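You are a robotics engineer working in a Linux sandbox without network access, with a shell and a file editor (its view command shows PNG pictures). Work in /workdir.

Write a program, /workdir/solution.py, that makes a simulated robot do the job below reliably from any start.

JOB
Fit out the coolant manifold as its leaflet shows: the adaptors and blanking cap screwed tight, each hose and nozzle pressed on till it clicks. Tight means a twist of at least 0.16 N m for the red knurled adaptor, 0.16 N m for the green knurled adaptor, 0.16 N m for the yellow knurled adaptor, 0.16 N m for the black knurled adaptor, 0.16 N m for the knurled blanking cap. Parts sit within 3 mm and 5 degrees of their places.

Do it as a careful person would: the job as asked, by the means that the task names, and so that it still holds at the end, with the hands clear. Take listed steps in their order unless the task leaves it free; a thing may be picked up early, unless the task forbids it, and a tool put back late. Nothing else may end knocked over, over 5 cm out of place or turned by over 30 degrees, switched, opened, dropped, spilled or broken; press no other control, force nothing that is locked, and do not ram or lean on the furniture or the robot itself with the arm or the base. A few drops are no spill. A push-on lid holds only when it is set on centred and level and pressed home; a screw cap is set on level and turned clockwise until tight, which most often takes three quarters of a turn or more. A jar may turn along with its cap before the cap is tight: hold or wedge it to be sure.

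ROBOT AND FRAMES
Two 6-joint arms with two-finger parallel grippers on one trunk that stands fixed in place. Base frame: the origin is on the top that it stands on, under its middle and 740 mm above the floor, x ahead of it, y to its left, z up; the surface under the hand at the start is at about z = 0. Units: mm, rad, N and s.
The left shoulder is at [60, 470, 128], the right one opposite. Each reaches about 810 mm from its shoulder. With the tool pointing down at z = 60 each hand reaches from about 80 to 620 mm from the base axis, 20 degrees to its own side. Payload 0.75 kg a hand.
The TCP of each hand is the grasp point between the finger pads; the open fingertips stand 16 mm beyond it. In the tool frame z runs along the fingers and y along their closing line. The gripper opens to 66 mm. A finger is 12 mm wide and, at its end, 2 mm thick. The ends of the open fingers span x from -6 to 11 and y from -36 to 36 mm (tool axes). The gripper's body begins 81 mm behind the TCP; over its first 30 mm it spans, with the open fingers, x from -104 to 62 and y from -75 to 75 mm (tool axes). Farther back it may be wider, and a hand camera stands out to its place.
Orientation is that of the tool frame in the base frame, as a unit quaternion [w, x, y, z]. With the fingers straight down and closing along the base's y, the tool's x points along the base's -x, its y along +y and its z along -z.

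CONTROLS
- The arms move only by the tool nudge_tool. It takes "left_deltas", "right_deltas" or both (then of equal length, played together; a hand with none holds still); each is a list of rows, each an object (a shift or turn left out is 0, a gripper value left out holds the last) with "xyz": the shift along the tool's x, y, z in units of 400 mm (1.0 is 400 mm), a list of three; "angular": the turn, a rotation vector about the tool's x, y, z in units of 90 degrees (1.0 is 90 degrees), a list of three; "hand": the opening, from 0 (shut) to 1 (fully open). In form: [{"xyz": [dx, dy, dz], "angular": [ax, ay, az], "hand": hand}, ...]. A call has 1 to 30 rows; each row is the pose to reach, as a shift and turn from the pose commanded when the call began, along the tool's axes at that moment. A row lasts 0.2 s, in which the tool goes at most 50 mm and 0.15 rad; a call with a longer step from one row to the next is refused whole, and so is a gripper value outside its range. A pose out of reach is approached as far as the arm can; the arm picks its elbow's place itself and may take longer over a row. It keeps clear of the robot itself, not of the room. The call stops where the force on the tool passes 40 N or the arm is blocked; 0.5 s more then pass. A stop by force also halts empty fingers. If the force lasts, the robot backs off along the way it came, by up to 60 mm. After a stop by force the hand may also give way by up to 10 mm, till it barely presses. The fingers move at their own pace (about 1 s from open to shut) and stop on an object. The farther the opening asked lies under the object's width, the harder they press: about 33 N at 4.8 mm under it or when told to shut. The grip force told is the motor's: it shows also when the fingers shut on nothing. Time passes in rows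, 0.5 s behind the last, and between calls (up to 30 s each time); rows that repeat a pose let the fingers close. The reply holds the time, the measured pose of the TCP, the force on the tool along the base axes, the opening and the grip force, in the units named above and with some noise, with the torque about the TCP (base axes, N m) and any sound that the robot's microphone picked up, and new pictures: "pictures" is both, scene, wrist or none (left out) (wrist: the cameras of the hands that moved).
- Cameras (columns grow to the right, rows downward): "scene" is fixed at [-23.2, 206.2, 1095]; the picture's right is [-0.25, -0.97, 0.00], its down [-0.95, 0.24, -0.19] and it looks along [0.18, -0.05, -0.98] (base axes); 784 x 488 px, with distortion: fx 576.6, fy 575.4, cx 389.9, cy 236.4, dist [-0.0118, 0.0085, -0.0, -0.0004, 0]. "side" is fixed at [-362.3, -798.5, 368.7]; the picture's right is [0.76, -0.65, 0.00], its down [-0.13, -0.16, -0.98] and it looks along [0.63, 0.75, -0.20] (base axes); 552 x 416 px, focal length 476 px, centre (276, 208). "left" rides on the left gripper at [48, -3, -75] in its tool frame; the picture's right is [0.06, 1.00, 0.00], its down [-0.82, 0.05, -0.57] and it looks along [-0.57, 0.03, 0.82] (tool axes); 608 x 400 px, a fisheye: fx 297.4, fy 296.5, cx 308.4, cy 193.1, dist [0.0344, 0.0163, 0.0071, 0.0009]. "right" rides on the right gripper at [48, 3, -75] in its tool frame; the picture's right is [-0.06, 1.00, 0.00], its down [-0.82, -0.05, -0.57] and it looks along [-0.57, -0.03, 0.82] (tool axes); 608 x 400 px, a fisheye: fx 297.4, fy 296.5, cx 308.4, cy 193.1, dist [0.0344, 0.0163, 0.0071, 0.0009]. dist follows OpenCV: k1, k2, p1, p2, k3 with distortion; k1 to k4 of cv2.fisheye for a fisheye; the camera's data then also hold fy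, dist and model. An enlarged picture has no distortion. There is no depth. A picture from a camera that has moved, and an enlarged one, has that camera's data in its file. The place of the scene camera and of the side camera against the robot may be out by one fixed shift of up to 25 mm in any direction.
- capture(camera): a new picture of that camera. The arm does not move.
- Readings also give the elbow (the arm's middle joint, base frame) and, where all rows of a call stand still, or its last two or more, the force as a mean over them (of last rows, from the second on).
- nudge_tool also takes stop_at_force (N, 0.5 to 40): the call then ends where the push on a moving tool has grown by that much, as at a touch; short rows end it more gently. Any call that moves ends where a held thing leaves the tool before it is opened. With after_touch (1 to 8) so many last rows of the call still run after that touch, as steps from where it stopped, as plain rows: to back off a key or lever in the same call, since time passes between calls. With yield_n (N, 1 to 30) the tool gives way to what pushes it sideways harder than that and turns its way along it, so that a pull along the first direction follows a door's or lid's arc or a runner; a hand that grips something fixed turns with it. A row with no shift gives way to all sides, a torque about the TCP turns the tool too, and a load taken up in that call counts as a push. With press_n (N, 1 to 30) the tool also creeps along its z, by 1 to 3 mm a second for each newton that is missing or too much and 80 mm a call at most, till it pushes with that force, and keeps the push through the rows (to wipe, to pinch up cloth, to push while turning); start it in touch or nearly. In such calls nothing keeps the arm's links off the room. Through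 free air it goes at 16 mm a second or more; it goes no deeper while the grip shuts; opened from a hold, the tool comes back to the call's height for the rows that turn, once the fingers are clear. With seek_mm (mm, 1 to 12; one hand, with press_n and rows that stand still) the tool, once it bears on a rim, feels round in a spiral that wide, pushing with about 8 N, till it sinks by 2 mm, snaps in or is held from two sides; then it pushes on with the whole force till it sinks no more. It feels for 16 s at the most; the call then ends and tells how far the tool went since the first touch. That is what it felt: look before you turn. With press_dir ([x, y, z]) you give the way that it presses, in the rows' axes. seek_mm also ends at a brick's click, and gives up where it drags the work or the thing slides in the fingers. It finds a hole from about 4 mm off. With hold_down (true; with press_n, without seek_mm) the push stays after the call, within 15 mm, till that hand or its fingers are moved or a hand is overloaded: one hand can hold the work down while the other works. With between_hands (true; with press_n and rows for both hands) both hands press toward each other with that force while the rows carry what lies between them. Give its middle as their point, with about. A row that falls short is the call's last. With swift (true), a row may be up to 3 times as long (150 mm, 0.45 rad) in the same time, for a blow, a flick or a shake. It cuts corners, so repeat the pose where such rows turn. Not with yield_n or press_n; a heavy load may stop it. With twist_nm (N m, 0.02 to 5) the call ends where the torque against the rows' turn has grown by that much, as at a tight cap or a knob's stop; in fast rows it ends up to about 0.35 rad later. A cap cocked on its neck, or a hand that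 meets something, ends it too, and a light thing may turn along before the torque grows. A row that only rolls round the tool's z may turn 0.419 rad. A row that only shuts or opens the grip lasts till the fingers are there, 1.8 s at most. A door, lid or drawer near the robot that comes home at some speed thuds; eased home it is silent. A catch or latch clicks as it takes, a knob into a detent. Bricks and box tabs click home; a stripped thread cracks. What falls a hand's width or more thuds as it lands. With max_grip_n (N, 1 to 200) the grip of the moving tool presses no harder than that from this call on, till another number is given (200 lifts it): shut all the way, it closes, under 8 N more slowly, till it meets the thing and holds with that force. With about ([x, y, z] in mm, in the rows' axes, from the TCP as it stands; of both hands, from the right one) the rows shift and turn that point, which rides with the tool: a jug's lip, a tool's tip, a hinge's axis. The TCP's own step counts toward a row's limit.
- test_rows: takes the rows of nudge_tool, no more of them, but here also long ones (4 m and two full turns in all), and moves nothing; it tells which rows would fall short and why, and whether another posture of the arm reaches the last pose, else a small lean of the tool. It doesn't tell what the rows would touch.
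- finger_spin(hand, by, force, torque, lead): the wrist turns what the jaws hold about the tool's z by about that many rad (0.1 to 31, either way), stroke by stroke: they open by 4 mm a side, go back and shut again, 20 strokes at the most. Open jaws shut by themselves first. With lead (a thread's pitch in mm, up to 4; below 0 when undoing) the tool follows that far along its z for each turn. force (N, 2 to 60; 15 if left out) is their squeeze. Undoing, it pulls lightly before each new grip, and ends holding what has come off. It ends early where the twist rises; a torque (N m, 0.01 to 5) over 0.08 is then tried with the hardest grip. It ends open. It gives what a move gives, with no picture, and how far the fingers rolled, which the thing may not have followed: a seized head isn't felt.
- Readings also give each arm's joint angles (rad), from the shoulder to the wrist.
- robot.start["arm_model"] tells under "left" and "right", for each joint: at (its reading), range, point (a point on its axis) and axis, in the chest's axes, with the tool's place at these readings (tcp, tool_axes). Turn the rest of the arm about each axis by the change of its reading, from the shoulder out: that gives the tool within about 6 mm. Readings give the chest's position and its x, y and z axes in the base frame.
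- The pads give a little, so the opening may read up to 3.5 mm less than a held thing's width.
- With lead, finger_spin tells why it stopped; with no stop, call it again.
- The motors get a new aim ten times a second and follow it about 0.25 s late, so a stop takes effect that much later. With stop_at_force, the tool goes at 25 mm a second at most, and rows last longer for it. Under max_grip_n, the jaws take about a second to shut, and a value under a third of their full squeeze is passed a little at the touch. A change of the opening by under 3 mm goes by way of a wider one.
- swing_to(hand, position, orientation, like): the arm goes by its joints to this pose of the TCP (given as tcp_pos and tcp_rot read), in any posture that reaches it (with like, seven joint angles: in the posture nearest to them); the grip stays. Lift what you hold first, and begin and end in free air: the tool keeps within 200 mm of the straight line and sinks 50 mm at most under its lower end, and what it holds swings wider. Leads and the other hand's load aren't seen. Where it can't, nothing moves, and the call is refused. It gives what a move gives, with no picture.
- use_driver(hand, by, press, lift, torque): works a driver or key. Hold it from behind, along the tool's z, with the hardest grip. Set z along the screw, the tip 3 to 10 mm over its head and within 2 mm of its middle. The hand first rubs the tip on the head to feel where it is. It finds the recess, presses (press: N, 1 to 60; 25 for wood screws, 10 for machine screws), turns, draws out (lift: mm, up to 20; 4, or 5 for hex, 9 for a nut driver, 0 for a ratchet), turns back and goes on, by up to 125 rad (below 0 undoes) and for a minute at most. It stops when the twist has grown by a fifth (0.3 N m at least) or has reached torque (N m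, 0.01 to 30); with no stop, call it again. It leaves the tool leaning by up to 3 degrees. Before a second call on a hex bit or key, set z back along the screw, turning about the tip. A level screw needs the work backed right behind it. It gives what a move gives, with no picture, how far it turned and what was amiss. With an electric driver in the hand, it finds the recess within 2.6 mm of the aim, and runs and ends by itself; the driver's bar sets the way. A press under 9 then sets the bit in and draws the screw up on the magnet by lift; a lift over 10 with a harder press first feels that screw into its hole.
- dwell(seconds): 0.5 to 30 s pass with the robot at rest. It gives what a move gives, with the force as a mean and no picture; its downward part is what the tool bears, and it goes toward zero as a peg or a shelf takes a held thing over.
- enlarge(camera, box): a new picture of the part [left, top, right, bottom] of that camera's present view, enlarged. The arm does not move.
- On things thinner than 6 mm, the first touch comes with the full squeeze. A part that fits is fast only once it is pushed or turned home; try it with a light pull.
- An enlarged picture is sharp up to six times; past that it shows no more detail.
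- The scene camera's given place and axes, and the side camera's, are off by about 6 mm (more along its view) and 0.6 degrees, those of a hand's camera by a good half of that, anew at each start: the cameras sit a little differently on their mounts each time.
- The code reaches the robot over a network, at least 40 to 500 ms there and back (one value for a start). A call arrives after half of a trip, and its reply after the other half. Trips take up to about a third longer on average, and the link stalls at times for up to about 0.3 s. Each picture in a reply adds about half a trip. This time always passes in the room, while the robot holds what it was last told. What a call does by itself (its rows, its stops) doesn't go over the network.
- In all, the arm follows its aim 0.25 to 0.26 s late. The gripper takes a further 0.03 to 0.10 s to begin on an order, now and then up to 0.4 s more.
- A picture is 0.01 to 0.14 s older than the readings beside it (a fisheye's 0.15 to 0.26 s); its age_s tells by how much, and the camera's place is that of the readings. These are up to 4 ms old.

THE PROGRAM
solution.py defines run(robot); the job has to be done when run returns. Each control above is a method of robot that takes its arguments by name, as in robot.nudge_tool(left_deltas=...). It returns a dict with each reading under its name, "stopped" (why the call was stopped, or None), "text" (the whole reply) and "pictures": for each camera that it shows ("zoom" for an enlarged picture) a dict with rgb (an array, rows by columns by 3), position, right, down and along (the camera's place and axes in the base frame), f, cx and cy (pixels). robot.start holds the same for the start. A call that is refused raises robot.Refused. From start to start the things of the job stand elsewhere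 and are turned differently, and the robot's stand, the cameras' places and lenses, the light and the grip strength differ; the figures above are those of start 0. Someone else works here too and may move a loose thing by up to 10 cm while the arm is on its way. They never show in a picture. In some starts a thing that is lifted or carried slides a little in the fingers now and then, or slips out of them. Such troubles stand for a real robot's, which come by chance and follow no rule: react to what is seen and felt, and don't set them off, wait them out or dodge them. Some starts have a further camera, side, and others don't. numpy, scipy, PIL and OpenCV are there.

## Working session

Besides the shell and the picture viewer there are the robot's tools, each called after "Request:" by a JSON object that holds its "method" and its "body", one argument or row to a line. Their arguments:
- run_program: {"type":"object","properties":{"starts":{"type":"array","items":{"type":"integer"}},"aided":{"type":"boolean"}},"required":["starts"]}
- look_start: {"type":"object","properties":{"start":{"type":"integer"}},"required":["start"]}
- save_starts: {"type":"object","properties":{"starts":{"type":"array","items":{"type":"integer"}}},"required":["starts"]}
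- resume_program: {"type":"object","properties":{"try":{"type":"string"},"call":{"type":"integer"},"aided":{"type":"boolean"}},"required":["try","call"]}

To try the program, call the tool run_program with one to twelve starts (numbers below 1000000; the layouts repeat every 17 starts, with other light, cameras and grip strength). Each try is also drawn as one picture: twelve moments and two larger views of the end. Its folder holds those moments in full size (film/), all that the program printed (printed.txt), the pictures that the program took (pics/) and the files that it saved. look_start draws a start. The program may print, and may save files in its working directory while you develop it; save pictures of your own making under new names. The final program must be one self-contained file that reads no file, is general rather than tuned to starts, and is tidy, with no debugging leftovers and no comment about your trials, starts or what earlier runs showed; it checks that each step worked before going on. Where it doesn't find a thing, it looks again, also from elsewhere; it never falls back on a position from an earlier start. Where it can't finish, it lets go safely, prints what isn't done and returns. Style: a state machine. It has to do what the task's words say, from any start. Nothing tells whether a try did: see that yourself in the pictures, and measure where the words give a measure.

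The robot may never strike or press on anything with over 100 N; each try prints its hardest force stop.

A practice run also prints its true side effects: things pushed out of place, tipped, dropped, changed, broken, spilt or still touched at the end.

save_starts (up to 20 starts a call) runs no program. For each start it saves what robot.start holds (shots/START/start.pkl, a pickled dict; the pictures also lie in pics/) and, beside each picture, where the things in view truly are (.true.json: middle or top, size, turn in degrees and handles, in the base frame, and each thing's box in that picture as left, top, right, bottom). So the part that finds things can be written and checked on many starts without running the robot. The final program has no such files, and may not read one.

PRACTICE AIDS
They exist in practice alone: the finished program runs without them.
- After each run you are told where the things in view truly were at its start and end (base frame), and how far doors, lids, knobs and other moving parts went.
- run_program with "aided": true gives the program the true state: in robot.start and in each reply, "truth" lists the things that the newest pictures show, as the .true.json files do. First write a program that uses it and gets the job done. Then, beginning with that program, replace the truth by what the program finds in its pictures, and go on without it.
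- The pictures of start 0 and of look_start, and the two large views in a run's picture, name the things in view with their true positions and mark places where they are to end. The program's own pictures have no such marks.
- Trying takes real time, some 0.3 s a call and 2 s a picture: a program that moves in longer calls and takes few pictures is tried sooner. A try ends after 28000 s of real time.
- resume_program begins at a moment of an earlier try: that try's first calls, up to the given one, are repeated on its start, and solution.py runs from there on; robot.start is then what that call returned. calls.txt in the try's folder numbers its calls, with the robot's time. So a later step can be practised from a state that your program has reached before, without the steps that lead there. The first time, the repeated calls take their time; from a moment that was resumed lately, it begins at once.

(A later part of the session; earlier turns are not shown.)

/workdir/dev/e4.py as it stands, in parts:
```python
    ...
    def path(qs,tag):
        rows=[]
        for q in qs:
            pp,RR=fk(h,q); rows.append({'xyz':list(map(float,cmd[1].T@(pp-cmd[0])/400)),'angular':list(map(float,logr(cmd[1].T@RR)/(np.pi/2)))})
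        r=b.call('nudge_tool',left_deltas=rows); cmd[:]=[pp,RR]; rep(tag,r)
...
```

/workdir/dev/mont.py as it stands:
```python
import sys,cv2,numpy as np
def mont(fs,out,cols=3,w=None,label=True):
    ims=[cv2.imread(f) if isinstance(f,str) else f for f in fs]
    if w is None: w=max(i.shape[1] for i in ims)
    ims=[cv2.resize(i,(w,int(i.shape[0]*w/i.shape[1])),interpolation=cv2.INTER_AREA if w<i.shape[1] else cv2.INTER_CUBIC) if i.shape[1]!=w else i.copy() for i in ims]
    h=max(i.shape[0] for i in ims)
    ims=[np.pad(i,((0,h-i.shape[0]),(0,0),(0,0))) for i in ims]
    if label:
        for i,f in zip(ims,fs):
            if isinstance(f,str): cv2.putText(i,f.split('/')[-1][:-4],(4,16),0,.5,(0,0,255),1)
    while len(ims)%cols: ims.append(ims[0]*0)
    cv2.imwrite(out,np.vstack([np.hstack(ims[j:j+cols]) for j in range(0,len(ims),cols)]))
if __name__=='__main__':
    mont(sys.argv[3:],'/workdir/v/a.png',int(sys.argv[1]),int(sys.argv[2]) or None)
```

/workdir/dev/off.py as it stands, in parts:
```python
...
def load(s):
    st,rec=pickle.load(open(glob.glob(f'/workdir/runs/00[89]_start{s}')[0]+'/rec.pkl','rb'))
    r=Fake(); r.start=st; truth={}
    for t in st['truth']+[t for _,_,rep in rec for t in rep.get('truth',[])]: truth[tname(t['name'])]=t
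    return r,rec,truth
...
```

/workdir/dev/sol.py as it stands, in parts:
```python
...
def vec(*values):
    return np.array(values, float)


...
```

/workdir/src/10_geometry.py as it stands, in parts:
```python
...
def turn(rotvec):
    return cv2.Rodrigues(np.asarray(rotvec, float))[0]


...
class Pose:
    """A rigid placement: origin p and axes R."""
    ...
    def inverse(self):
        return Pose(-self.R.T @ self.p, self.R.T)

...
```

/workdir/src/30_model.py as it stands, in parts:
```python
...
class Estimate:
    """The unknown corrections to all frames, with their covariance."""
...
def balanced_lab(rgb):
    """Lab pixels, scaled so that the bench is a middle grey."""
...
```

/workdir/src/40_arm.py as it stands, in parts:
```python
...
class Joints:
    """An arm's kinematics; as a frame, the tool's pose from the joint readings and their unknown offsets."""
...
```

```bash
        """Give a move its cost: tight room, a leaning tool and a stretched arm all count against it."""
        arm, tool = move.arm, move.tool
        centres, radii = hand_spheres(move.opening)
        centres, slant = tool.apply(centres), angle(tool.axis, -Z)
        headroom = (centres[:, 2] - radii).min()
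        if slant > 80 * DEG or headroom < 1:
            return move
        readings = [arm.solve(tool.shifted(Z * z), 0.12) for z in (0, move.rise)]
        if any(reading is None for reading in readings) or abs(readings[0] - readings[1]).max() > 1:
            return move
        lifts = np.arange(0, move.rise, 9)
        links, link_radii = arm.joints.link_spheres(readings[0] + arm.joints.offsets)
        clearance = self.gaps(np.vstack([centres + Z * z for z in lifts] + [links]),
                              np.r_[np.tile(radii, len(lifts)), link_radii], ignore).min()
        if clearance > 1:
            move.cost = (extra + 7 / min(clearance, 14) + 0.6 / min(headroom, 4) + 1.5 * (slant / (45 * DEG)) ** 1.5
                         + 0.5 * ramp(readings[1][2], 0.9, 0.5) + 0.03 * abs(readings[0][5]))
        return move

    def pick(self, arm, part, local, extra):
        pose = axis_frame(part.pose.p, part.pose.axis)
        top = pose.apply(part.shape.skin)[:, 2].max()
        moves = [Move(arm, local, pose @ spin, 2 * part.shape.radius + room, 0) for spin in SPINS for room in (20, 10)]
        for move in moves:
            move.rise = max(50, top + 34 - move.tool.p[2])
        return cheapest(self.rate(move, extra=extra) for move in moves)

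    def seat_pose(self, part):
        carrier = self.bench.carrier(part)
        return carrier.pose @ Pose(Z * (carrier.shape.height - overlap(part)))

    def fit(self, arm, part, local):
        seat = self.seat_pose(part)
        move = cheapest(self.rate(Move(arm, local, seat @ spin, loose_opening(part), 48), [part]) for spin in SPINS)
        if move:
            move.onto_carrier = True
        return move

    def fitter(self, part):
        """The arm nearest to a part's port."""
        port = self.bench.ports[part.column].pose.p
        return min(self.bench.arms, key=lambda arm: np.linalg.norm(arm.joints.shoulder - port))

    @functools.lru_cache(8)
    def free_spots(self, arm, part):
        """Open places on the bench for a part, the best for this arm and the part's fitter first."""
        spots = grid(np.arange(110, 500, 15), np.arange(-300, 330, 15), [8])
        room = self.gaps(spots, np.full(len(spots), 45.0), [part]) + 45
        from_manifold = MANIFOLD.distance(self.bench.manifold.pose.local(spots))
        cost = 60 / np.maximum(room, 1) + 9 * (room < 28) + 9 * (from_manifold < 60)
        cost += np.linalg.norm(spots - part.pose.p, axis=1) / 600
        for user, weight in ((arm, 1), (self.fitter(part), 3)):
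            cost += weight * ramp(np.linalg.norm((spots - user.joints.shoulder)[:, :2], axis=1), 540, 620)
        chosen = []
        while len(chosen) < 4 and cost.min() < 9:
            chosen.append((spots[cost.argmin()] * (X + Y), 0.5 * cost.min()))
            cost[np.linalg.norm(spots - spots[cost.argmin()], axis=1) < 40] = 9
        return chosen

    def set_down(self, arm, part, local):
        """Onto the bench: upright, so nearly upright that it rights itself, or else on its side."""
        slants = [(0, 0), (90, 8)] + [(12, 0.5), (24, 1.5)] * (part.level != 1)
        axes = [(turn(Y * sign * slant * DEG), extra) for slant, extra in slants for sign in {1, -1 if slant else 1}]
        return cheapest(
            self.rate(Move(arm, local, Pose(spot + Z * part.shape.depth(R[:, 2]), spin.R @ R), loose_opening(part), 48),
                      [part], extra + spot_cost)
            for spot, spot_cost in self.free_spots(arm, part) for R, extra in axes for spin in SPINS[::2])

    def plan(self, part, aside=False):
        """The best grip for taking a part to its place or, by a detour or to put it aside, to the bench."""
        picks = [self.pick(arm, part, local, extra) for arm in self.bench.arms for local, extra in holds(part)]
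        picks = sorted((move for move in picks if move), key=lambda move: move.cost)
        best, best_cost = (None, None), np.inf
        for onward, detour in ((self.fit, 0), (self.set_down, DETOUR_COST))[aside:]:
            for pick in picks[:None if onward == self.fit else 8]:
                if pick.cost + detour < best_cost:
                    move = onward(pick.arm, part, pick.local)
                    if move and pick.cost + move.cost + detour < best_cost:
                        best, best_cost = (pick, move), pick.cost + move.cost + detour
        return best

    def in_the_way(self, part):
        """The loose parts that the hand would strike as it screws this part on."""
        centres, radii = hand_spheres(loose_opening(part))
        tool = self.seat_pose(part) @ tool_down(Z * 15, 0)
        sweep = np.vstack([(tool @ spin).apply(centres) for spin in SPINS])
        return [other for other in self.bench.parts_that_are("loose") if other is not part and
                (other.shape.distance(other.pose.local(sweep)) - np.tile(radii, len(SPINS))).min() < 6]

    def clearance(self, arm, reading, load):
        tool = arm.joints.forward(reading + arm.joints.offsets)
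        centres, radii = hand_spheres(round(arm.opening))
        spheres = [(tool.apply(centres), radii), arm.joints.link_spheres(reading + arm.joints.offsets)]
        if load:
            spheres.append(((tool @ load.local).apply(load.shape.skin), np.zeros(len(load.shape.skin))))
        centres, radii = np.vstack([s[0] for s in spheres]), np.concatenate([s[1] for s in spheres])
        return min(self.gaps(centres, radii).min(), (centres[:, 2] - radii).min()), tool.p

    def route(self, arm, goal, load=None):
        """Postures that lead to the goal, as low as they can pass over things; None if there are none."""
        start = arm.joints.reading
        ends = [self.clearance(arm, reading, load) for reading in (start, goal)]

        def clear(a, b):
            for reading in arm.joints.between(a, b, 14, 0.1):
                clearance, p = self.clearance(arm, reading, load)
                if clearance < min([22] + [c - 3 + 0.2 * np.linalg.norm(p - end) for c, end in ends]):
                    return False
            return True

        rises = (0, 30, 65, 110, 170, 240)
        ups = [q for q in (arm.raised(start, rise) for rise in rises) if clear(start, q)]
        downs = [q for q in (arm.raised(goal, rise) for rise in rises) if clear(q, goal)]
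        for i, j in sorted(itertools.product(range(len(ups)), range(len(downs))), key=sum):
            if clear(ups[i], downs[j]):
                return [q for q in (ups[i], downs[j]) if q is not start and q is not goal] + [goal]
        return None
P
cat > src/70_job.py <<'P'
# ---------------------------------------------------------------- the job

# Views of the bench for each hand's camera: x, y, z, yaw and pitch in degrees.
TOURS = {
    "left": [(230, 330, 190, 0, 0), (360, 300, 190, -30, 10), (300, 170, 190, -90, 0),
             (230, 90, 180, 0, 5), (380, 110, 170, -170, 0), (170, 170, 190, -110, 0)],
    "right": [(200, -250, 240, 0, 0), (330, -170, 210, 10, 10), (280, -130, 190, 90, 0),
              (230, -50, 180, 0, 5), (370, -110, 170, 170, 0), (170, -150, 190, 110, 0)],
}
THREAD_LENGTH, THREAD_TURN = 4.2, 6 * np.pi
TWIST, STROKE = 0.24, 5.2
MISS_SHIFTS = [(0, 0), (0, 0), (2.2, 0), (-2.2, 0), (0, 2.2), (0, -2.2), (4, 0), (-4, 0)]
MOST_TRIES, MOST_SEARCHES, MOST_TROUBLES = 8, 2, 40

State = enum.Enum("State", "SURVEY CHOOSE APPROACH GRASP CARRY SET_DOWN SEAT SNAP SCREW VERIFY RECOVER FINISH DONE")


def support(picture, part):
    """How much of a part's outline should be in a picture, and the share of this that is there."""
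    seen = Sighting(picture, part.shape, part.pose, part)
    return (len(seen.points) / seen.whole * min(seen.scale, 1), seen.support()) if seen else (0.0, 0.0)


class Job:
    """The state machine; each state is the method of its name, which returns the next state."""

    def __init__(self, robot):
        self.robot, self.bench = robot, Bench(robot)
        self.arm = self.part = self.pick = self.put = None
        self.parked, self.troubles, self.troubles_in_hand = set(), 0, 0

    def run(self):
        state = State.SURVEY
        while state is not State.DONE:
            try:
                state = getattr(self, state.name.lower())()
            except (Trouble, self.robot.Refused) as trouble:
                print(f"{state.name.lower()}, {self.part.name if self.part else 'no part'}: {trouble}")
                self.troubles += 1
                state = (State.DONE if state is State.FINISH else
                         State.RECOVER if self.troubles < MOST_TROUBLES else State.FINISH)
        for part in self.bench.parts.values():
            if part.status != "fitted":
                print(f"Not done: the {part.name} is {part.status}, not fitted.")

    # ---- what the states share

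    @property
    def load(self):
        return self.part if self.part and self.part.status == "held" else None

    def park(self, arm):
        if arm in self.parked:
            return
        rest, start = arm.reach(tool_down(vec(270, 450 * arm.side, 300), 0)), arm.joints.reading
        blind = [arm.raised(start, max(300 - arm.tool.pose.p[2], 0)), rest]
        arm.travel(self.bench.manifold and Planner(self.bench).route(arm, rest, self.load) or blind)
        self.parked.add(arm)

    def go(self, arm, tool):
        """Bring one hand to a pose through free air, with the other one parked."""
        for other in self.bench.arms:
            if other is not arm:
                self.park(other)
        self.arm, goal = arm, arm.reach(tool)
        route = Planner(self.bench).route(arm, goal, self.load)
        if route is None:
            self.park(arm)
            route = Planner(self.bench).route(arm, goal, self.load)
        if route is None:
            raise Trouble("there is no clear way")
        self.parked.discard(arm)
        arm.travel(route)

    def look(self):
        picture = self.arm.picture(self.robot.capture(camera=self.arm.name)["pictures"][self.arm.name])
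        self.bench.absorb(picture)
        return picture

    def look_at_load(self):
        """Find the part in the fingers, where it may have slid or swung."""
        arm, part = self.arm, self.part
        if arm.opening < 6:
            raise Trouble("it has left the fingers")
        for doubt in (1, 4):
            slide = vec(0.4, 0.1, 0.3) + 2.5 * abs(arm.tool.pose.R[2]) * (X + Z)
            self.bench.estimate.loosen(part.block, doubt * spread(slide, (0.3, 2, 0)))
            if support(self.look(), part)[1] > 0.45:
                return
        raise Trouble("it can't be made out in the fingers")

    def scene_shots(self):
        """The scene camera's picture, and enlargements that cover the work area."""
        shot = self.robot.capture(camera="scene")["pictures"]["scene"]
        corners = Lens(shot).project(camera_pose(shot).local(grid((30, 600), (-480, 450), [0])))
        size = np.array(shot["rgb"].shape[1::-1])
        tile = size * 3 // 8
        low = np.clip(corners.min(0), 0, size - tile)
        high = np.clip(corners.max(0) - tile, low, size - tile)
        counts = np.ceil((high - low) / (tile - 6)).astype(int) + 1
        origins = grid(*map(np.linspace, low, high, counts)).astype(int)
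        return [shot] + [self.robot.enlarge(camera="scene", box=np.r_[origin, origin + tile].tolist())["pictures"]["zoom"]
                         for origin in origins]

    def tour(self, arm, extra_yaw):
        """Pictures from all over one arm's side of the bench; a view that is in the way is taken from higher up."""
        pictures = []
        self.arm = arm
        arm.grip(FULL_OPENING)
        for *place, yaw, pitch in TOURS[arm.name]:
            planner = Planner(self.bench)
            for rise in (0, 50, 100):
                tool = tool_down(vec(*place) + Z * rise, yaw * DEG + extra_yaw, pitch * DEG)
                reading = arm.solve(tool, 0.05)
                if reading is not None and planner.clearance(arm, reading, None)[0] > 22:
                    self.go(arm, tool)
                    pictures.append(self.look())
                    break
        return pictures

    def release(self, rise):
        """Let go of the part and draw the hand up off it."""
        self.arm.grip(loose_opening(self.part))
        self.arm.lift(max(rise, self.part.pose.apply(self.part.shape.skin)[:, 2].max() + 34 - self.arm.tool.pose.p[2]))

    def enter_on_carrier(self, status, sunk, sigma):
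        part, carrier = self.part, self.bench.carrier(self.part)
        part.place(Pose(Z * (carrier.shape.height - overlap(part) - sunk)), sigma, carrier)
        part.status = status

    # ---- the states

    def survey(self):
        """Look over the whole bench, calibrate on what is seen, and find every part that isn't fitted."""
        bench = self.bench
        for arm in bench.arms:
            self.park(arm)
        top = bench.scene_picture(self.scene_shots())
        if bench.manifold is None:
            if not bench.find_fixtures(top):
                raise Trouble("the manifold isn't in view")
            bench.absorb(top)
            bench.find_parts([top], (RED, GREEN, ORANGE))
        bench.absorb(top)
        extra_yaw = 0.6 * max(part.searches for part in bench.parts.values() if part.status != "fitted")
        pictures = [top] + [picture for arm in bench.arms for picture in self.tour(arm, extra_yaw * arm.side)]
        bench.refit(pictures)
        for part in bench.parts_that_are("loose"):
            part.status = "lost"
        bench.find_parts(pictures)
        bench.refit(pictures)
        for part in bench.parts.values():
            part.searches = part.searches + 1 if part.status == "lost" else 0
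        return State.CHOOSE

    def choose(self):
        """Take the leaflet's steps in order, the lowest part first, and clear away what is in the way."""
        bench, planner = self.bench, Planner(self.bench)
        self.part, self.troubles_in_hand = None, 0
        if any(part.searches < MOST_SEARCHES for part in bench.parts_that_are("lost")):
            return State.SURVEY
        due = [part for part in bench.parts_that_are("loose", "seated") if part.tries < MOST_TRIES
               and (part.level == 0 or bench.carrier(part).status == "fitted")]
        if not due:
            return State.FINISH
        part = min(due, key=lambda part: (part.level, part.tries // 3, planner.seat_pose(part).p[2] // 8,
                                          part.shape.height * (part.level == 1), planner.fitter(part).name))
        part.tries += 1
        if part.status == "seated":
            self.part = part
            return State.SCREW
        in_the_way = planner.in_the_way(part) if part.level == 0 else []
        neighbours = sorted((other for other in bench.parts_that_are("loose") if other is not part
                             and np.linalg.norm(other.middle - part.middle) < 90),
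                            key=lambda other: np.linalg.norm(other.middle - part.middle))
        for candidate in in_the_way or [part] + neighbours:
            self.pick, self.put = planner.plan(candidate, aside=candidate is not part)
            if self.pick:
                self.part = candidate
                return State.APPROACH
        return State.CHOOSE

    def approach(self):
        """Come down over the part, looking on the way whether everything is still where it was."""
        arm, part, pick = self.pick.arm, self.part, self.pick
        self.go(arm, pick.tool.shifted(Z * pick.rise))
        arm.grip(pick.opening)
        for height in (pick.rise, 24):
            tool = tool_for(pick.tool, pick.local, part.pose).shifted(Z * height)
            arm.lower(tool, 12)
            arm.settle(tool, 1.5)
            self.bench.estimate.loosen(part.block, spread((1, 1, 0), 0))
            picture = self.look()
            for other in self.bench.parts_that_are("loose"):
                visible, share = support(picture, other)
                if share < 0.25 and visible > 0.7 or other is part and share < 0.4 and visible > 0.2:
                    raise Trouble(f"the {other.name} isn't where it was")
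        return State.GRASP

    def grasp(self):
        arm, part, pick = self.arm, self.part, self.pick
        tool = tool_for(pick.tool, pick.local, part.pose)
        if arm.lower(tool, 6) > 3:
            raise Trouble("the fingers met something")
        arm.settle(tool, 1.0)
        arm.grip(0)
        if not 2 * part.shape.r[0] - 6 < arm.opening < 2 * part.shape.radius + 3:
            raise Trouble("the fingers didn't close on it")
        local = arm.tool.pose.inverse() @ part.pose
        lean = np.arctan2(local.axis[0], local.axis[2])
        part.place(Pose(local.p * (X + Z), turn(Y * lean)), spread((0.7, 0.3, 0.6), (0.7, 1, 0)), arm.tool)
        part.status = "held"
        arm.lift(pick.rise)
        self.look_at_load()
        return State.CARRY

    def carry(self):
        """Take the part to its carrier if this grip allows that, else to an open place on the bench."""
        arm, part, planner = self.arm, self.part, Planner(self.bench)
        self.put = (self.put.onto_carrier and self.troubles_in_hand == 0 and planner.fit(arm, part, part.local)
                    or planner.set_down(arm, part, part.local))
        if not self.put:
            raise Trouble("there is no place for it")
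        self.go(arm, self.put.tool.shifted(Z * self.put.rise))
        self.look_at_load()
        return State.SEAT if self.put.onto_carrier else State.SET_DOWN

    def set_down(self):
        arm, part, put = self.arm, self.part, self.put
        tool = tool_for(put.tool, part.local, put.target)
        arm.settle(tool.shifted(Z * put.rise), 3)
        arm.lower(tool.shifted(Z * 5), 10)
        arm.strain = np.zeros(6)
        arm.lower(tool.shifted(-Z * 5), 2, steer=False)
        arm.relax()
        pose = part.pose
        upright = angle(pose.axis, Z) < 45 * DEG
        self.bench.set_down(part, Pose(pose.p * (X + Y)) if upright else pose, 4)
        self.release(put.rise)
        if support(self.look(), part)[1] < 0.4:
            raise Trouble("it didn't stay where it was set down")
        return State.CHOOSE

    def seat(self):
        """Lower the part over its carrier; if it stays up on the rim, lift it, look again and aim beside."""
        arm, part, put = self.arm, self.part, self.put

        def tool(height, shift=(0, 0)):
            seat = Pose(Planner(self.bench).seat_pose(part).p)
            sideways = np.cross(Z, put.tool.R[:, 1]) * shift[0] + put.tool.R[:, 1] * shift[1]
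            return tool_for(put.tool, part.local, seat).shifted(Z * height + sideways)

        arm.settle(tool(put.rise), 1.5)
        for shift in MISS_SHIFTS:
            arm.lower(tool(26), 10)
            arm.settle(tool(26), 1)
            self.look_at_load()
            arm.lower(tool(overlap(part) + 2.5, shift), 4)
            arm.settle(tool(overlap(part) + 2.5, shift), 0.5)
            arm.strain = np.zeros(6)
            height = arm.lower(tool(-4), 2, steer=False) - 4
            arm.relax()
            if height < 0.5 * overlap(part):
                break
            arm.lift(30 - height)
        else:
            raise Trouble("it won't go over its carrier")
        if part.level:
            return State.SNAP
        self.enter_on_carrier("seated", 0, spread(1, 2))
        self.release(put.rise)
        return State.VERIFY

    def snap(self):
        """Press till the click; without one, a light pull tells whether the part is fast."""
        arm, part = self.arm, self.part
        for force in (9, 13, 18):
            down = (arm.tool.pose.R.T @ -Z).tolist()
            if "snap" in arm.nudge([{}] * 12, press_n=force, press_dir=down)["text"]:
                break
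        else:
            height = arm.tool.pose.p[2]
            arm.lift(20)
            if arm.tool.pose.p[2] - height > 8:
                arm.lift(30)
                raise Trouble("it didn't click on")
            arm.strain = np.zeros(6)
            arm.relax()
        self.enter_on_carrier("fitted", 0, spread(0.3, 0.5))
        self.release(self.put.rise)
        return State.VERIFY

    def screw(self):
        """Turn the part down its thread stroke by stroke, until the twist stops the hand."""
        part, arm = self.part, Planner(self.bench).fitter(self.part)
        port = self.bench.carrier(part)

        def tool(height):
            pose = tool_down(port.pose.apply(Z * (PORT.height - overlap(part) + height)), 0)
            roll = arm.joints.inverse(pose)[5] - arm.joints.offsets[5]
            return pose @ Pose(np.zeros(3), turn(Z * (-STROKE / 2 - roll)))

        self.go(arm, tool(68))
        arm.grip(loose_opening(part) + 4)
        arm.settle(tool(68), 1.5)
        self.look()
        turned = 0.0
        while turned < 2 * THREAD_TURN:
            grip = tool(20 - THREAD_LENGTH * min(turned / THREAD_TURN, 1))
            arm.lower(grip, 6)
            arm.settle(grip, 0.7)
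            arm.grip(0)
            if not 20 < arm.opening < 29:
                raise Trouble("the fingers didn't close on it")
            before = arm.joints.reading[5]
            stopped = arm.roll(STROKE, press_n=3, twist_nm=TWIST)["stopped"]
            stroke = arm.joints.reading[5] - before
            turned += stroke
            tight = stopped and "torque" in stopped and arm.roll(min(0.8, STROKE + 0.3 - stroke), twist_nm=TWIST)["stopped"]
            arm.grip(loose_opening(part))
            if tight:
                self.enter_on_carrier("fitted", THREAD_LENGTH, spread((0.3, 0.3, 1.5), 0.5))
                self.release(48)
                return State.VERIFY
            arm.roll(before - arm.joints.reading[5])
        raise Trouble("it doesn't get tight")

    def verify(self):
        """See the part stand on its carrier, with the hand off it."""
        part = self.part
        visible, share = support(self.look(), part)
        if visible > 0.2 and share < 0.35:
            part.status = "lost"
            raise Trouble("it isn't on its carrier")
        return State.SCREW if part.status == "seated" else State.CHOOSE

    def recover(self):
        """Set a held part down; otherwise free the hand and look over the bench again."""
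        arm, part = self.arm, self.part
        if arm and arm not in self.parked:
            if self.load and arm.opening > 6 and self.troubles_in_hand < 3:
                self.troubles_in_hand += 1
                arm.lift(20)
                return State.CARRY
            self.let_go()
            arm.lift(70)
        if part and part.status in ("loose", "held"):
            part.place(part.pose, spread(3, 2))
            part.status = "lost"
        self.part = None
        return State.SURVEY

    def let_go(self):
        """Open the fingers, after lowering what they hold onto whatever is beneath it."""
        arm = self.arm
        if self.load and arm.opening > 6:
            arm.lower(arm.tool.pose.shifted(-Z * (self.load.pose.apply(self.load.shape.skin)[:, 2].min() + 3)), 3)
        if arm.opening < 34:
            arm.grip(40)

    def finish(self):
        if self.arm and self.arm not in self.parked:
            self.let_go()
            self.arm.lift(40)
        for arm in self.bench.arms:
            self.park(arm)
        return State.DONE


def run(robot):
    Job(robot).run()
P
cat > dev/trace.py <<'P'
# development wrapper: logs states, calls and (aided) truth against the estimate
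import sys,time,pickle,traceback,os; sys.path.insert(0,'/workdir/dev')
import sol
from sol import *
np.set_printoptions(precision=1,suppress=True,linewidth=200)
def tname(n): return n.replace('knurled ','')
class Spy:
    def __init__(s,r): s.r=r; s.start=r.start; s.Refused=r.Refused; s.n=0; s.truth={}; s.fresh={}; s.t=0; s.log=open('log.txt','w'); s.moves=[]
    def say(s,*a): print(f'[{s.n} {s.t:.0f}]',*a,file=s.log,flush=True)
    def __getattr__(s,name):
        def f(**kw):
            r=getattr(s.r,name)(**kw); s.n+=1; s.t=r.get('time',s.t)
            if 'truth' in r: s.fresh={tname(t['name']):t for t in r['truth']}; s.truth.update(s.fresh)
            if name=='nudge_tool':
                h='left' if 'left_deltas' in kw else 'right'
                s.moves.append((s.n,h,kw,{k:v for k,v in r.items() if k.startswith(h) or k in('time','stopped')}))
                extra=[l for l in r['text'].split('\n') if l.strip() and not l.startswith(('left_','right_','chest','time','left joints','right joints'))]
                if extra or r['stopped']: s.say('   reply',r['stopped'],' | '.join(extra)[:300])
            return r
        return f
def run(robot,only=None,stop=None):
    spy=Spy(robot); job=Job(spy); b=job.bench; t0=time.time(); say=spy.say; pics=[]
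    def wrap_state(n):
        f=getattr(job,n)
        def g():
            say(n.upper(),job.part.name if job.part else '','real %.0f'%(time.time()-t0))
            try: r=f()
            except Trouble as e: say('TROUBLE',e); raise
            if n=='survey':
                say(' found',[(p.name,p.status,round(p.match.support,2) if hasattr(p,'match') else 0,round(angle(p.pose.axis,Z)/DEG)) for p in b.parts.values() if p.status in('lost','loose') and (p.status=='lost' or p.match.support<.65 or angle(p.pose.axis,Z)>.1)])
                for p in b.parts.values():
                    if only and p.name not in only: p.tries=99
            if n=='choose' and r is State.APPROACH:
                k,u=job.pick,job.put
                say(' plan',job.part.name,k.arm.name,'at',job.part.pose.p,'tilt %.0f'%(angle(job.part.pose.axis,Z)/DEG),'lean %.0f'%(np.arctan2(-k.local.axis[0],-k.local.axis[2])/DEG),'h %.0f'%np.linalg.norm(k.local.p-CONTACT),'open',k.opening,'cost %.1f %.1f'%(k.cost,u.cost),'fit' if u.onto_carrier else ('bench',u.target.p,round(angle(u.target.axis,Z)/DEG)))
            if n=='grasp': say(' opening',job.arm.opening)
            if stop and stop(job,n): return State.DONE
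            return r
        setattr(job,n,g)
    for st in State:
        if st is not State.DONE: wrap_state(st.name.lower())
    look=job.look
    def look2():
        p=job.part; before=p.local if p and p.status=='held' else None
        pic=look()
        if p:
            v,sh=support(pic,p); msg=f'  look v{v:.2f} s{sh:.2f}'
            if before: msg+=f' inhand {p.local.p} d{p.local.p-before.p} ax{p.local.axis[:2]/DEG}'
            t=spy.fresh.get(p.name)
            if t:
                ref=[(q.middle-spy.truth[q.name]['centre'],np.linalg.norm(q.middle-p.middle)) for q in b.parts_that_are('loose','fitted') if q is not p and q.name in spy.truth]
                w=np.array([1/(30+d)**2*(np.linalg.norm(e)<14) for e,d in ref]); off=w@np.array([e for e,_ in ref])/w.sum()
                msg+=f" err{p.middle-off-t['centre']} tilt {angle(p.pose.axis,Z)/DEG:.1f}/{t['tilt']} true{t['centre']}"
            low=[(q.name,round(a,2),round(c,2)) for q in b.parts_that_are('loose','fitted') for a,c in [support(pic,q)] if a>.5 and c<.45 and q is not p]
            say(msg,low or '')
            from off import draw
            cv2.imwrite(f'k{spy.n:04d}.jpg',draw(pic,b.things(),1))
        return pic
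    job.look=look2
    for a in b.arms:
        def patch(a):
            lower,settle=a.lower,a.settle
            def lower2(tool,step,steer=True):
                n=spy.n; g=lower(tool,step,steer)
                if spy.n>n: say(f'  lower{step} n{spy.n-n}',a.tool.pose.p-tool.p,'ax%.1f'%(angle(a.tool.pose.axis,tool.axis)/DEG))
                return g
            def settle2(tool,tolerance=.5):
                n=spy.n; e=a.tool.pose.p-tool.p; settle(tool,tolerance)
                if spy.n>n: say(f'  settle{tolerance} n{spy.n-n}',e,'->',a.tool.pose.p-tool.p,'ax%.1f'%(angle(a.tool.pose.axis,tool.axis)/DEG))
            a.lower,a.settle=lower2,settle2
        patch(a)
    try: job.run()
    except Exception: say(traceback.format_exc()); print(traceback.format_exc()[-900:])
    finally: pickle.dump(spy.moves,open('moves.pkl','wb'))
    print('calls',spy.n,'t',spy.t,'real %.0f'%(time.time()-t0),'fitted',len(b.parts_that_are('fitted')))
P
cat > solution.py <<'P'
import sys; sys.path.insert(0,'/workdir/dev')
import importlib.util
spec=importlib.util.spec_from_file_location('devtrace','/workdir/dev/trace.py'); T=importlib.util.module_from_spec(spec); spec.loader.exec_module(T)
def run(robot): T.run(robot,stop=lambda job,n: job.troubles>3 or len(job.bench.parts_that_are('fitted'))>=2 and n=='verify')
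P
mv dev/trace.py dev/spy.py; cat > solution.py <<'P'
import sys; sys.path.insert(0,'/workdir/dev')
import spy
def run(robot): spy.run(robot,stop=lambda job,n: job.troubles>2 or len(job.bench.parts_that_are('fitted'))>=2 and n=='verify')
P
dev/build.sh; cd dev; python3 -c "import spy"
```

```text
(no output)
```

Request:
{"method": "run_program", "body": {
  "starts": [3],
  "aided": true
}}

```text
start 3: the program ran to its end; ended at 146 s after 73 calls; force stops 0; side effects: ch red adaptor is still touched; picture: runs/020_start3/film.png
truly, at the start (base frame, mm): red knurled adaptor middle [469.0, 50.0, 16.0], turned -74.0 degrees; longest hose middle [460.0, -147.0, 60.0], turned -82.0 degrees; cone nozzle middle [421.0, -65.0, 18.0], turned 126.0 degrees; green knurled adaptor middle [398.0, 366.0, 16.0], turned -35.0 degrees; medium hose middle [275.0, -282.0, 30.0], turned 103.0 degrees; needle nozzle middle [203.0, -141.0, 25.0], turned -142.0 degrees; yellow knurled adaptor middle [214.0, 335.0, 16.0], turned 36.0 degrees; short hose middle [535.0, -248.0, 22.0], turned -35.0 degrees; flare nozzle middle [191.0, -199.0, 18.0], turned -112.0 degrees; black knurled adaptor middle [165.0, -30.0, 16.0], turned -137.0 degrees; long hose middle [465.0, -61.0, 39.0], turned 121.0 degrees; stub nozzle middle [378.0, 57.0, 12.0], turned -66.0 degrees; knurled blanking cap middle [206.0, 178.0, 9.0], turned -18.0 degrees; brass bush middle [375.0, -465.0, 26.0], turned -90.0 degrees; knurled nut middle [455.0, -465.0, 20.0], turned -90.0 degrees; wheel arbor middle [455.0, -385.0, 104.0], turned -90.0 degrees
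truly, at the end (base frame, mm): red knurled adaptor middle [453.0, 110.0, 90.0], turned 173.0 degrees; longest hose middle [460.0, -147.0, 60.0], turned -82.0 degrees; cone nozzle middle [421.0, -65.0, 18.0], turned 126.0 degrees; green knurled adaptor middle [398.0, 366.0, 16.0], turned -35.0 degrees; medium hose middle [275.0, -282.0, 30.0], turned 103.0 degrees; needle nozzle middle [203.0, -141.0, 25.0], turned -142.0 degrees; yellow knurled adaptor middle [214.0, 335.0, 16.0], turned 36.0 degrees; short hose middle [535.0, -248.0, 22.0], turned -35.0 degrees; flare nozzle middle [191.0, -199.0, 18.0], turned -112.0 degrees; black knurled adaptor middle [165.0, -30.0, 16.0], turned -137.0 degrees; long hose middle [465.0, -61.0, 39.0], turned 121.0 degrees; stub nozzle middle [378.0, 57.0, 12.0], turned -66.0 degrees; knurled blanking cap middle [206.0, 178.0, 9.0], turned -18.0 degrees; coolant header leaflet middle [629.0, 20.0, 133.0], turned -90.0 degrees; fittings board middle [350.0, 245.0, 9.0], turned -90.0 degrees; blue spacer middle [290.0, -465.0, 20.0], turned -90.0 degrees
grasp, red adaptor: it can't be made out in the fingers
carry, red adaptor: it can't be made out in the fingers
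carry, red adaptor: it can't be made out in the fingers
Not done: the red adaptor is held, not fitted.
Not done: the longest hose is loose, not fitted.
Not done: the cone nozzle is loose, not fitted.
Not done: the green adaptor is loose, not fitted.
Not done: the medium hose is loose, not fitted.
Not done: the needle nozzle is loose, not fitted.
Not done: the blanking cap is loose, not fitted.
Not done: the yellow adaptor is loose, not fitted.
Not done: the short hose is loose, not fitted.
Not done: the flare nozzle is loose, not fitted.
Not done: the black adaptor is loose, not fitted.
Not done: the long hose is loose, not fitted.
Not done: the stub nozzle is loose, not fitted.
calls 73 t 146.4 real 279 fitted 0
```

```bash
cd /workdir/runs/020_start3; cat log.txt | cut -c1-260; ls *.jpg; python3 ../../dev/mont.py 2 608 $(ls k*.jpg | head -4)
```

```text
[0 0] SURVEY  real 0
[38 71]  found []
[38 71] CHOOSE  real 168
[38 71]  plan red adaptor left at [470.1  47.6  -0.1] tilt 0 lean -15 h 10 open 46.0 cost 1.2 1.0 fit
[38 71] APPROACH red adaptor real 169
[44 115]   settle1.5 n3 [2.5 1.4 0.2] -> [-0.6  0.1 -1. ] ax0.2
[45 115]   look v1.00 s0.71 err[-0.  -0.2 -0.3] tilt 0.3/0 true[469.0, 50.0, 16.0] 
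[49 119]   lower12 n4 [-1.5  0.8 -5.8] ax0.8
[54 124]   settle1.5 n5 [-1.5  0.8 -5.8] -> [-0.2  0.8  2.8] ax0.2
[55 124]   look v1.00 s0.71 err[-0.3 -0.3 -0.1] tilt 0.5/0 true[469.0, 50.0, 16.0] 
[55 124] GRASP red adaptor real 229
[59 127]   lower6 n4 [-1.8  0.8 -0.4] ax0.6
[60 128]   settle1.0 n1 [-1.8  0.8 -0.4] -> [-0.4 -0.1 -0.1] ax0.2
[63 132]   look v0.85 s0.16 inhand [ 0.3  0.2 16. ] d[ 0.9  0.2 -1.2] ax[15.   0.2] err[ 0.1 -0.9  2.2] tilt 1.7/1 true[465.0, 52.0, 55.0] 
[64 132]   look v0.85 s0.10 inhand [ 0.7  0.3 15.5] d[ 0.4  0.1 -0.4] ax[14.8  0.6] err[-0.1 -1.2  2. ] tilt 1.3/1 true[465.0, 52.0, 56.0] 
[64 132] TROUBLE it can't be made out in the fingers
[64 132] RECOVER red adaptor real 246
[65 134] CARRY red adaptor real 250
[67 140]   look v0.89 s0.10 inhand [ 0.6  0.2 14.4] d[-0.1 -0.1 -1.1] ax[15.2  0.6] err[-1.7  0.5  3.8] tilt 12.9/12 true[455.0, 107.0, 66.0] 
[68 140]   look v0.90 s0.11 inhand [ 0.7  0.2 14.1] d[ 0.1  0.  -0.3] ax[15.4  0.6] err[-1.2  0.5  3.6] tilt 13.1/12 true[454.0, 107.0, 66.0] 
[68 140] TROUBLE it can't be made out in the fingers
[68 140] RECOVER red adaptor real 265
[69 142] CARRY red adaptor real 268
[71 144]   look v0.90 s0.08 inhand [ 0.8  0.2 13.8] d[ 0.2  0.  -0.3] ax[15.4  0.4] err[-2.6  0.9  3.4] tilt 24.6/23 true[453.0, 111.0, 69.0] 
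[72 144]   look v0.90 s0.07 inhand [ 0.8  0.2 14.1] d[ 0.  -0.   0.3] ax[15.1  0.4] err[-2.5  0.9  3.4] tilt 24.2/23 true[453.0, 111.0, 69.0] 
[72 144] TROUBLE it can't be made out in the fingers
[72 144] RECOVER red adaptor real 276
k0045.jpg
k0055.jpg
k0063.jpg
k0064.jpg
k0067.jpg
k0068.jpg
k0071.jpg
k0072.jpg
```

View /workdir/v/a.png

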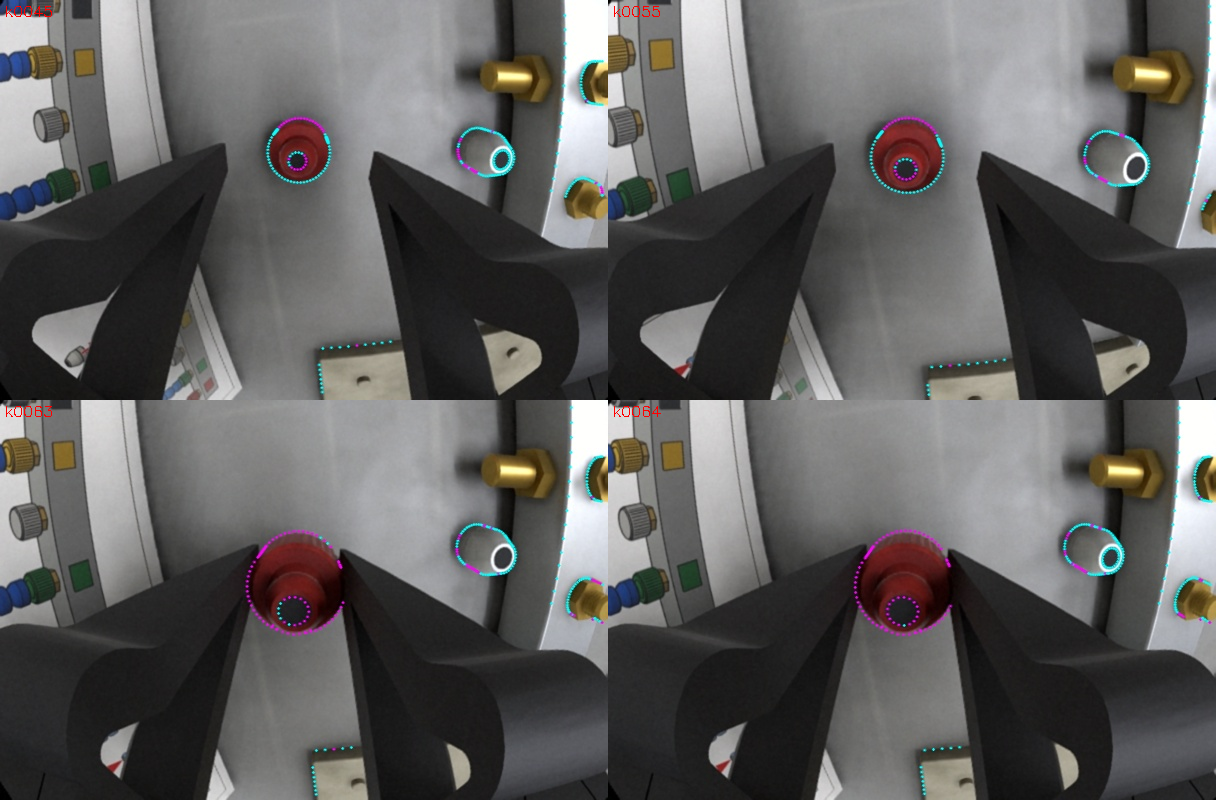

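```bash
cd /workdir/runs; for d in 008_start17 008_start20 008_start28 009_start29 020_start3; do ls -l --time-style=full-iso $d/pics | awk 'NR==2{a=$7} END{print a,$7,NR}'; done; ls 020_start3; head -50 020_start3/calls.txt | cut -c1-120 | tail -18; ps aux --sort=-%cpu | head -5 | cut -c1-200; nproc
```

```text
00:00:00.000000000 00:00:00.000000000 47
00:00:00.000000000 00:00:00.000000000 43
00:00:00.000000000 00:00:00.000000000 43
00:00:00.000000000 00:00:00.000000000 47
00:00:00.000000000 00:00:00.000000000 63
calls.txt
film
film.png
k0045.jpg
k0055.jpg
k0063.jpg
k0064.jpg
k0067.jpg
k0068.jpg
k0071.jpg
k0072.jpg
log.txt
moves.pkl
pics
printed.txt
solution.py
33 58.5 s capture
34 64.2 s nudge_tool
35 67.0 s nudge_tool
36 67.2 s capture
37 71.2 s nudge_tool
38 71.4 s capture
39 106.3 s nudge_tool
40 111.4 s nudge_tool
41 112.7 s nudge_tool
42 113.5 s nudge_tool
43 114.4 s nudge_tool
44 115.3 s nudge_tool
45 115.4 s capture
46 116.5 s nudge_tool
47 117.4 s nudge_tool
48 118.3 s nudge_tool
49 119.2 s nudge_tool
50 120.0 s nudge_tool
USER       PID %CPU %MEM    VSZ   RSS TTY      STAT START   TIME COMMAND
root         1  0.2  0.3  65092 13012 ?        S<Ll Dec22   0:25 /process_api --firecracker-init --addr 0.0.0.0:2024 --max-ws-buffer-size 32768 --block-local-connections --log-vsock-port 5002 --contro
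root      2143  0.2  0.0      0     0 ?        I    Dec22   0:15 [kdamond.0]
root       443  0.0  0.0   5544  1076 ?        Sl   Dec22   0:01 line_io_tools/binary_backend --uid 1000 --gid 1000 --startup-timeout 60 --env {"AWS_CA_BUNDLE": "/etc/ssl/certs/ca-certificates.crt", "
2
```

```bash
cd /workdir/runs/020_start3; ls pics | tail -12 | tr '\n' ' '; cat > /tmp/p.py <<'P'
import sys,glob; sys.path.insert(0,'/workdir/dev')
from off import *
f=sorted(glob.glob('pics/*left.png'))[-6]; print(f)
im=cv2.imread(f)[...,::-1].copy(); lab=balanced_lab(im)
np.set_printoptions(precision=0)
print(lab[125:165:2,295].T); print(lab[215:245:2,295].T); print(lab[185,240:266:2].T)
cv2.imwrite('/workdir/v/a.png',cv2.resize(im[110:260,210:380,::-1],None,fx=4,fy=4,interpolation=cv2.INTER_CUBIC))
P
python3 /tmp/p.py
```

```text
078_left.json 078_left.png 079_left.json 079_left.png 084_left.json 084_left.png 085_left.json 085_left.png 088_left.json 088_left.png 089_left.json 089_left.png pics/078_left.png
[[50. 48. 48. 46. 34. 31. 30. 30. 28. 25. 25. 24. 22. 23. 23. 23. 22. 22. 22. 18.]
 [ 0. -0.  0.  2. 10. 16. 16. 16. 17. 28. 34. 33. 30. 30. 30. 30. 29. 29. 29. 29.]
 [-0. -0. -1.  1.  4.  7.  7.  8.  9. 15. 21. 20. 17. 16. 17. 17. 16. 15. 15. 19.]]
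[[12. 12. 13. 12. 11. 11. 17. 19. 27. 41. 42. 43. 44. 43. 43.]
 [-0. -0.  0.  1.  0.  6. 20. 28. 21.  7.  1. -0. -1. -1. -1.]
 [-1. -1. -1. -2. -1.  1. 10. 16. 10.  4.  1.  1.  2.  2.  1.]]
[[11. 10. 10.  8.  8.  3.  4. 10. 12. 10. 10.  7.  6.]
 [ 4.  4.  3.  3.  5.  7. 12. 20. 20. 20. 19. 16. 14.]
 [-1. -1.  0.  1.  2.  3.  5. 10. 11. 10.  9.  7.  6.]]
```

View /workdir/v/a.png

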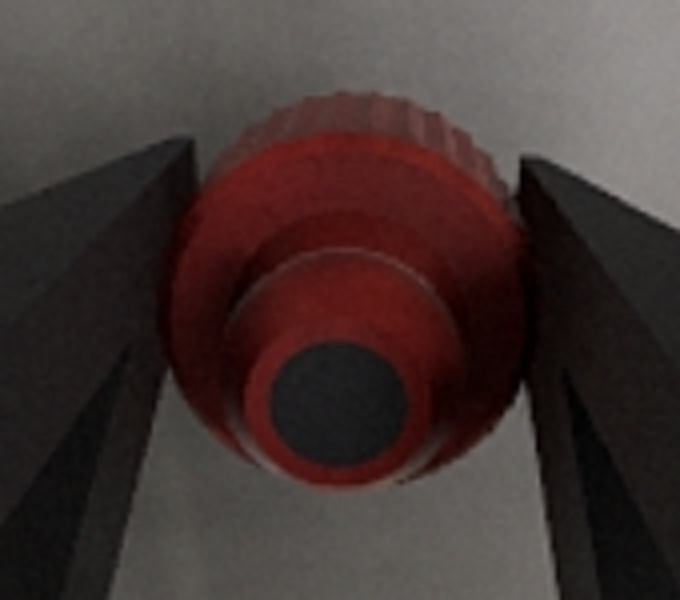

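```bash
cd /workdir/runs/020_start3; cat > /tmp/j.py <<'P'
import sys,glob; sys.path.insert(0,'/workdir/dev')
from off import *
np.set_printoptions(precision=0,linewidth=200)
M=pickle.load(open('moves.pkl','rb')); J={h:Joints(Estimate(),vec(60,470*s,128.2)) for h,s in(('left',1),('right',-1))}
def pose(r,h): w,*x=r[h+'_tcp_rot']; return Pose(r[h+'_tcp_pos'],Rotation.from_quat(x+[w]).as_matrix())
st=pickle.load(open('/workdir/shots/3/start.pkl','rb')); cmd={h:pose(st,h) for h in J}; last={h:J[h].inverse(cmd[h]) for h in J}; lc=dict(last)
for n,h,kw,r in M:
    row=kw[h+'_deltas'][-1]; cmd[h]=cmd[h]@Pose(vec(*row.get('xyz',[0,0,0]))*400,turn(vec(*row.get('angular',[0,0,0]))*np.pi/2))
    q=J[h].inverse(pose(r,h)); c=J[h].inverse(cmd[h])
    if h=='left' and n>=39 and n<64: print(n,'%.1f'%r['time'],len(kw[h+'_deltas']),'dc',(c-lc[h])*1e3,'dq',(q-last[h])*1e3,'lag',(c-q)*1e3)
    last[h]=q; lc[h]=c
P
python3 /tmp/j.py
```

```text
40 111.4 22 dc [ -611.  1280.  -881.  -229.  -539. -2020.] dq [ -615.  1284.  -894.  -218.  -523. -2026.] lag [-2. -4.  1. -7. -8. -5.]
41 112.7 2 dc [0. 0. 0. 0. 0. 0.] dq [ -0.   4.  -9.   1.   6. -10.] lag [ -2.  -9.  10.  -8. -14.   5.]
42 113.5 1 dc [ -4. -20.  15.  -1. -11.   9.] dq [ -3.  -4.  19.   0. -21.   3.] lag [ -3. -25.   6.  -9.  -3.  10.]
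43 114.4 1 dc [ -1.  -3. -10.  -1.  11.   5.] dq [-2.  1. -3. -1.  9.  9.] lag [ -3. -29.  -1.  -9.  -1.   7.]
44 115.3 1 dc [ 1. -4. -2.  0.  2. -4.] dq [-0. -2. -3.  0.  5.  2.] lag [ -2. -31.   0.  -9.  -4.   1.]
46 116.5 1 dc [  1.  25.  34.   0. -38.   5.] dq [ -1.  -0.  21.   0. -35.   2.] lag [ -1.  -6.  14. -10.  -7.   5.]
47 117.4 1 dc [ 2.  9. 11.  0. -8.  2.] dq [  0.   3.  12.  -2. -11.   0.] lag [ 0. -0. 12. -7. -3.  7.]
48 118.3 1 dc [ 1.  8.  5.  3. -7.  3.] dq [ 0.  5.  9.  5. -7.  1.] lag [ 1.  3.  8. -9. -4.  9.]
49 119.2 1 dc [ 1.  5.  1. -5. -8.  4.] dq [-0. 16. -1. -3.  0.  8.] lag [  2.  -8.  10. -11. -12.   5.]
50 120.0 1 dc [  1. -20.   3.  -1.  -5.  -4.] dq [-0.  1. -2. -0. -1. -3.] lag [  3. -29.  15. -12. -16.   4.]
51 120.9 1 dc [  1. -11.   3.  -1.  -4.  -0.] dq [ 0.  0. -2. -0. -1.  0.] lag [  4. -40.  20. -13. -20.   4.]
52 121.7 1 dc [  1. -11.   5.  -1.  -4.  -1.] dq [  1. -15.   6.  -4. -13.   1.] lag [  5. -36.  18. -10. -10.   2.]
53 122.7 1 dc [ 0. 19. -5.  5. 10. -2.] dq [ 2. -2.  2.  3.  4. -1.] lag [  4. -16.  12.  -7.  -5.   2.]
54 123.5 1 dc [-2.  5. -5.  0.  6. -1.] dq [ -0.   3. -10.   1.  18.  -3.] lag [  2. -14.  17.  -7. -17.   4.]
56 124.8 1 dc [ -3.   5.  18.   1. -20.   1.] dq [  0.  -3.  21.  -1. -26.   3.] lag [ -2.  -7.  14.  -6. -11.   1.]
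57 125.6 1 dc [ -3.  10.   4.   2. -11.   2.] dq [  0.   5.   5.   1. -11.   2.] lag [ -5.  -2.  14.  -5. -11.   2.]
58 126.4 1 dc [ -3.   9.   8.   0. -10.   3.] dq [ -3.   9.   7.  -0. -13.   2.] lag [-4. -2. 15. -4. -7.  2.]
59 127.3 1 dc [  1.   7.  10.  -2. -14.   5.] dq [ -1.  13.  13.   1. -12.   2.] lag [-2. -8. 12. -7. -9.  6.]
60 128.1 1 dc [  2.  -3.   3.  -5. -12.   4.] dq [ 0. -0. -0.  0. -8. -1.] lag [  0. -11.  16. -13. -13.  10.]
61 129.6 2 dc [0. 0. 0. 0. 0. 0.] dq [ 1.  0.  8. -7. -5.  6.] lag [ -0. -11.   8.  -6.  -8.   5.]
62 131.8 8 dc [  1. -55. -87.  12. 129. -33.] dq [ -1. -28. -84.  14. 129. -31.] lag [  2. -38.   5.  -8.  -8.   2.]
```

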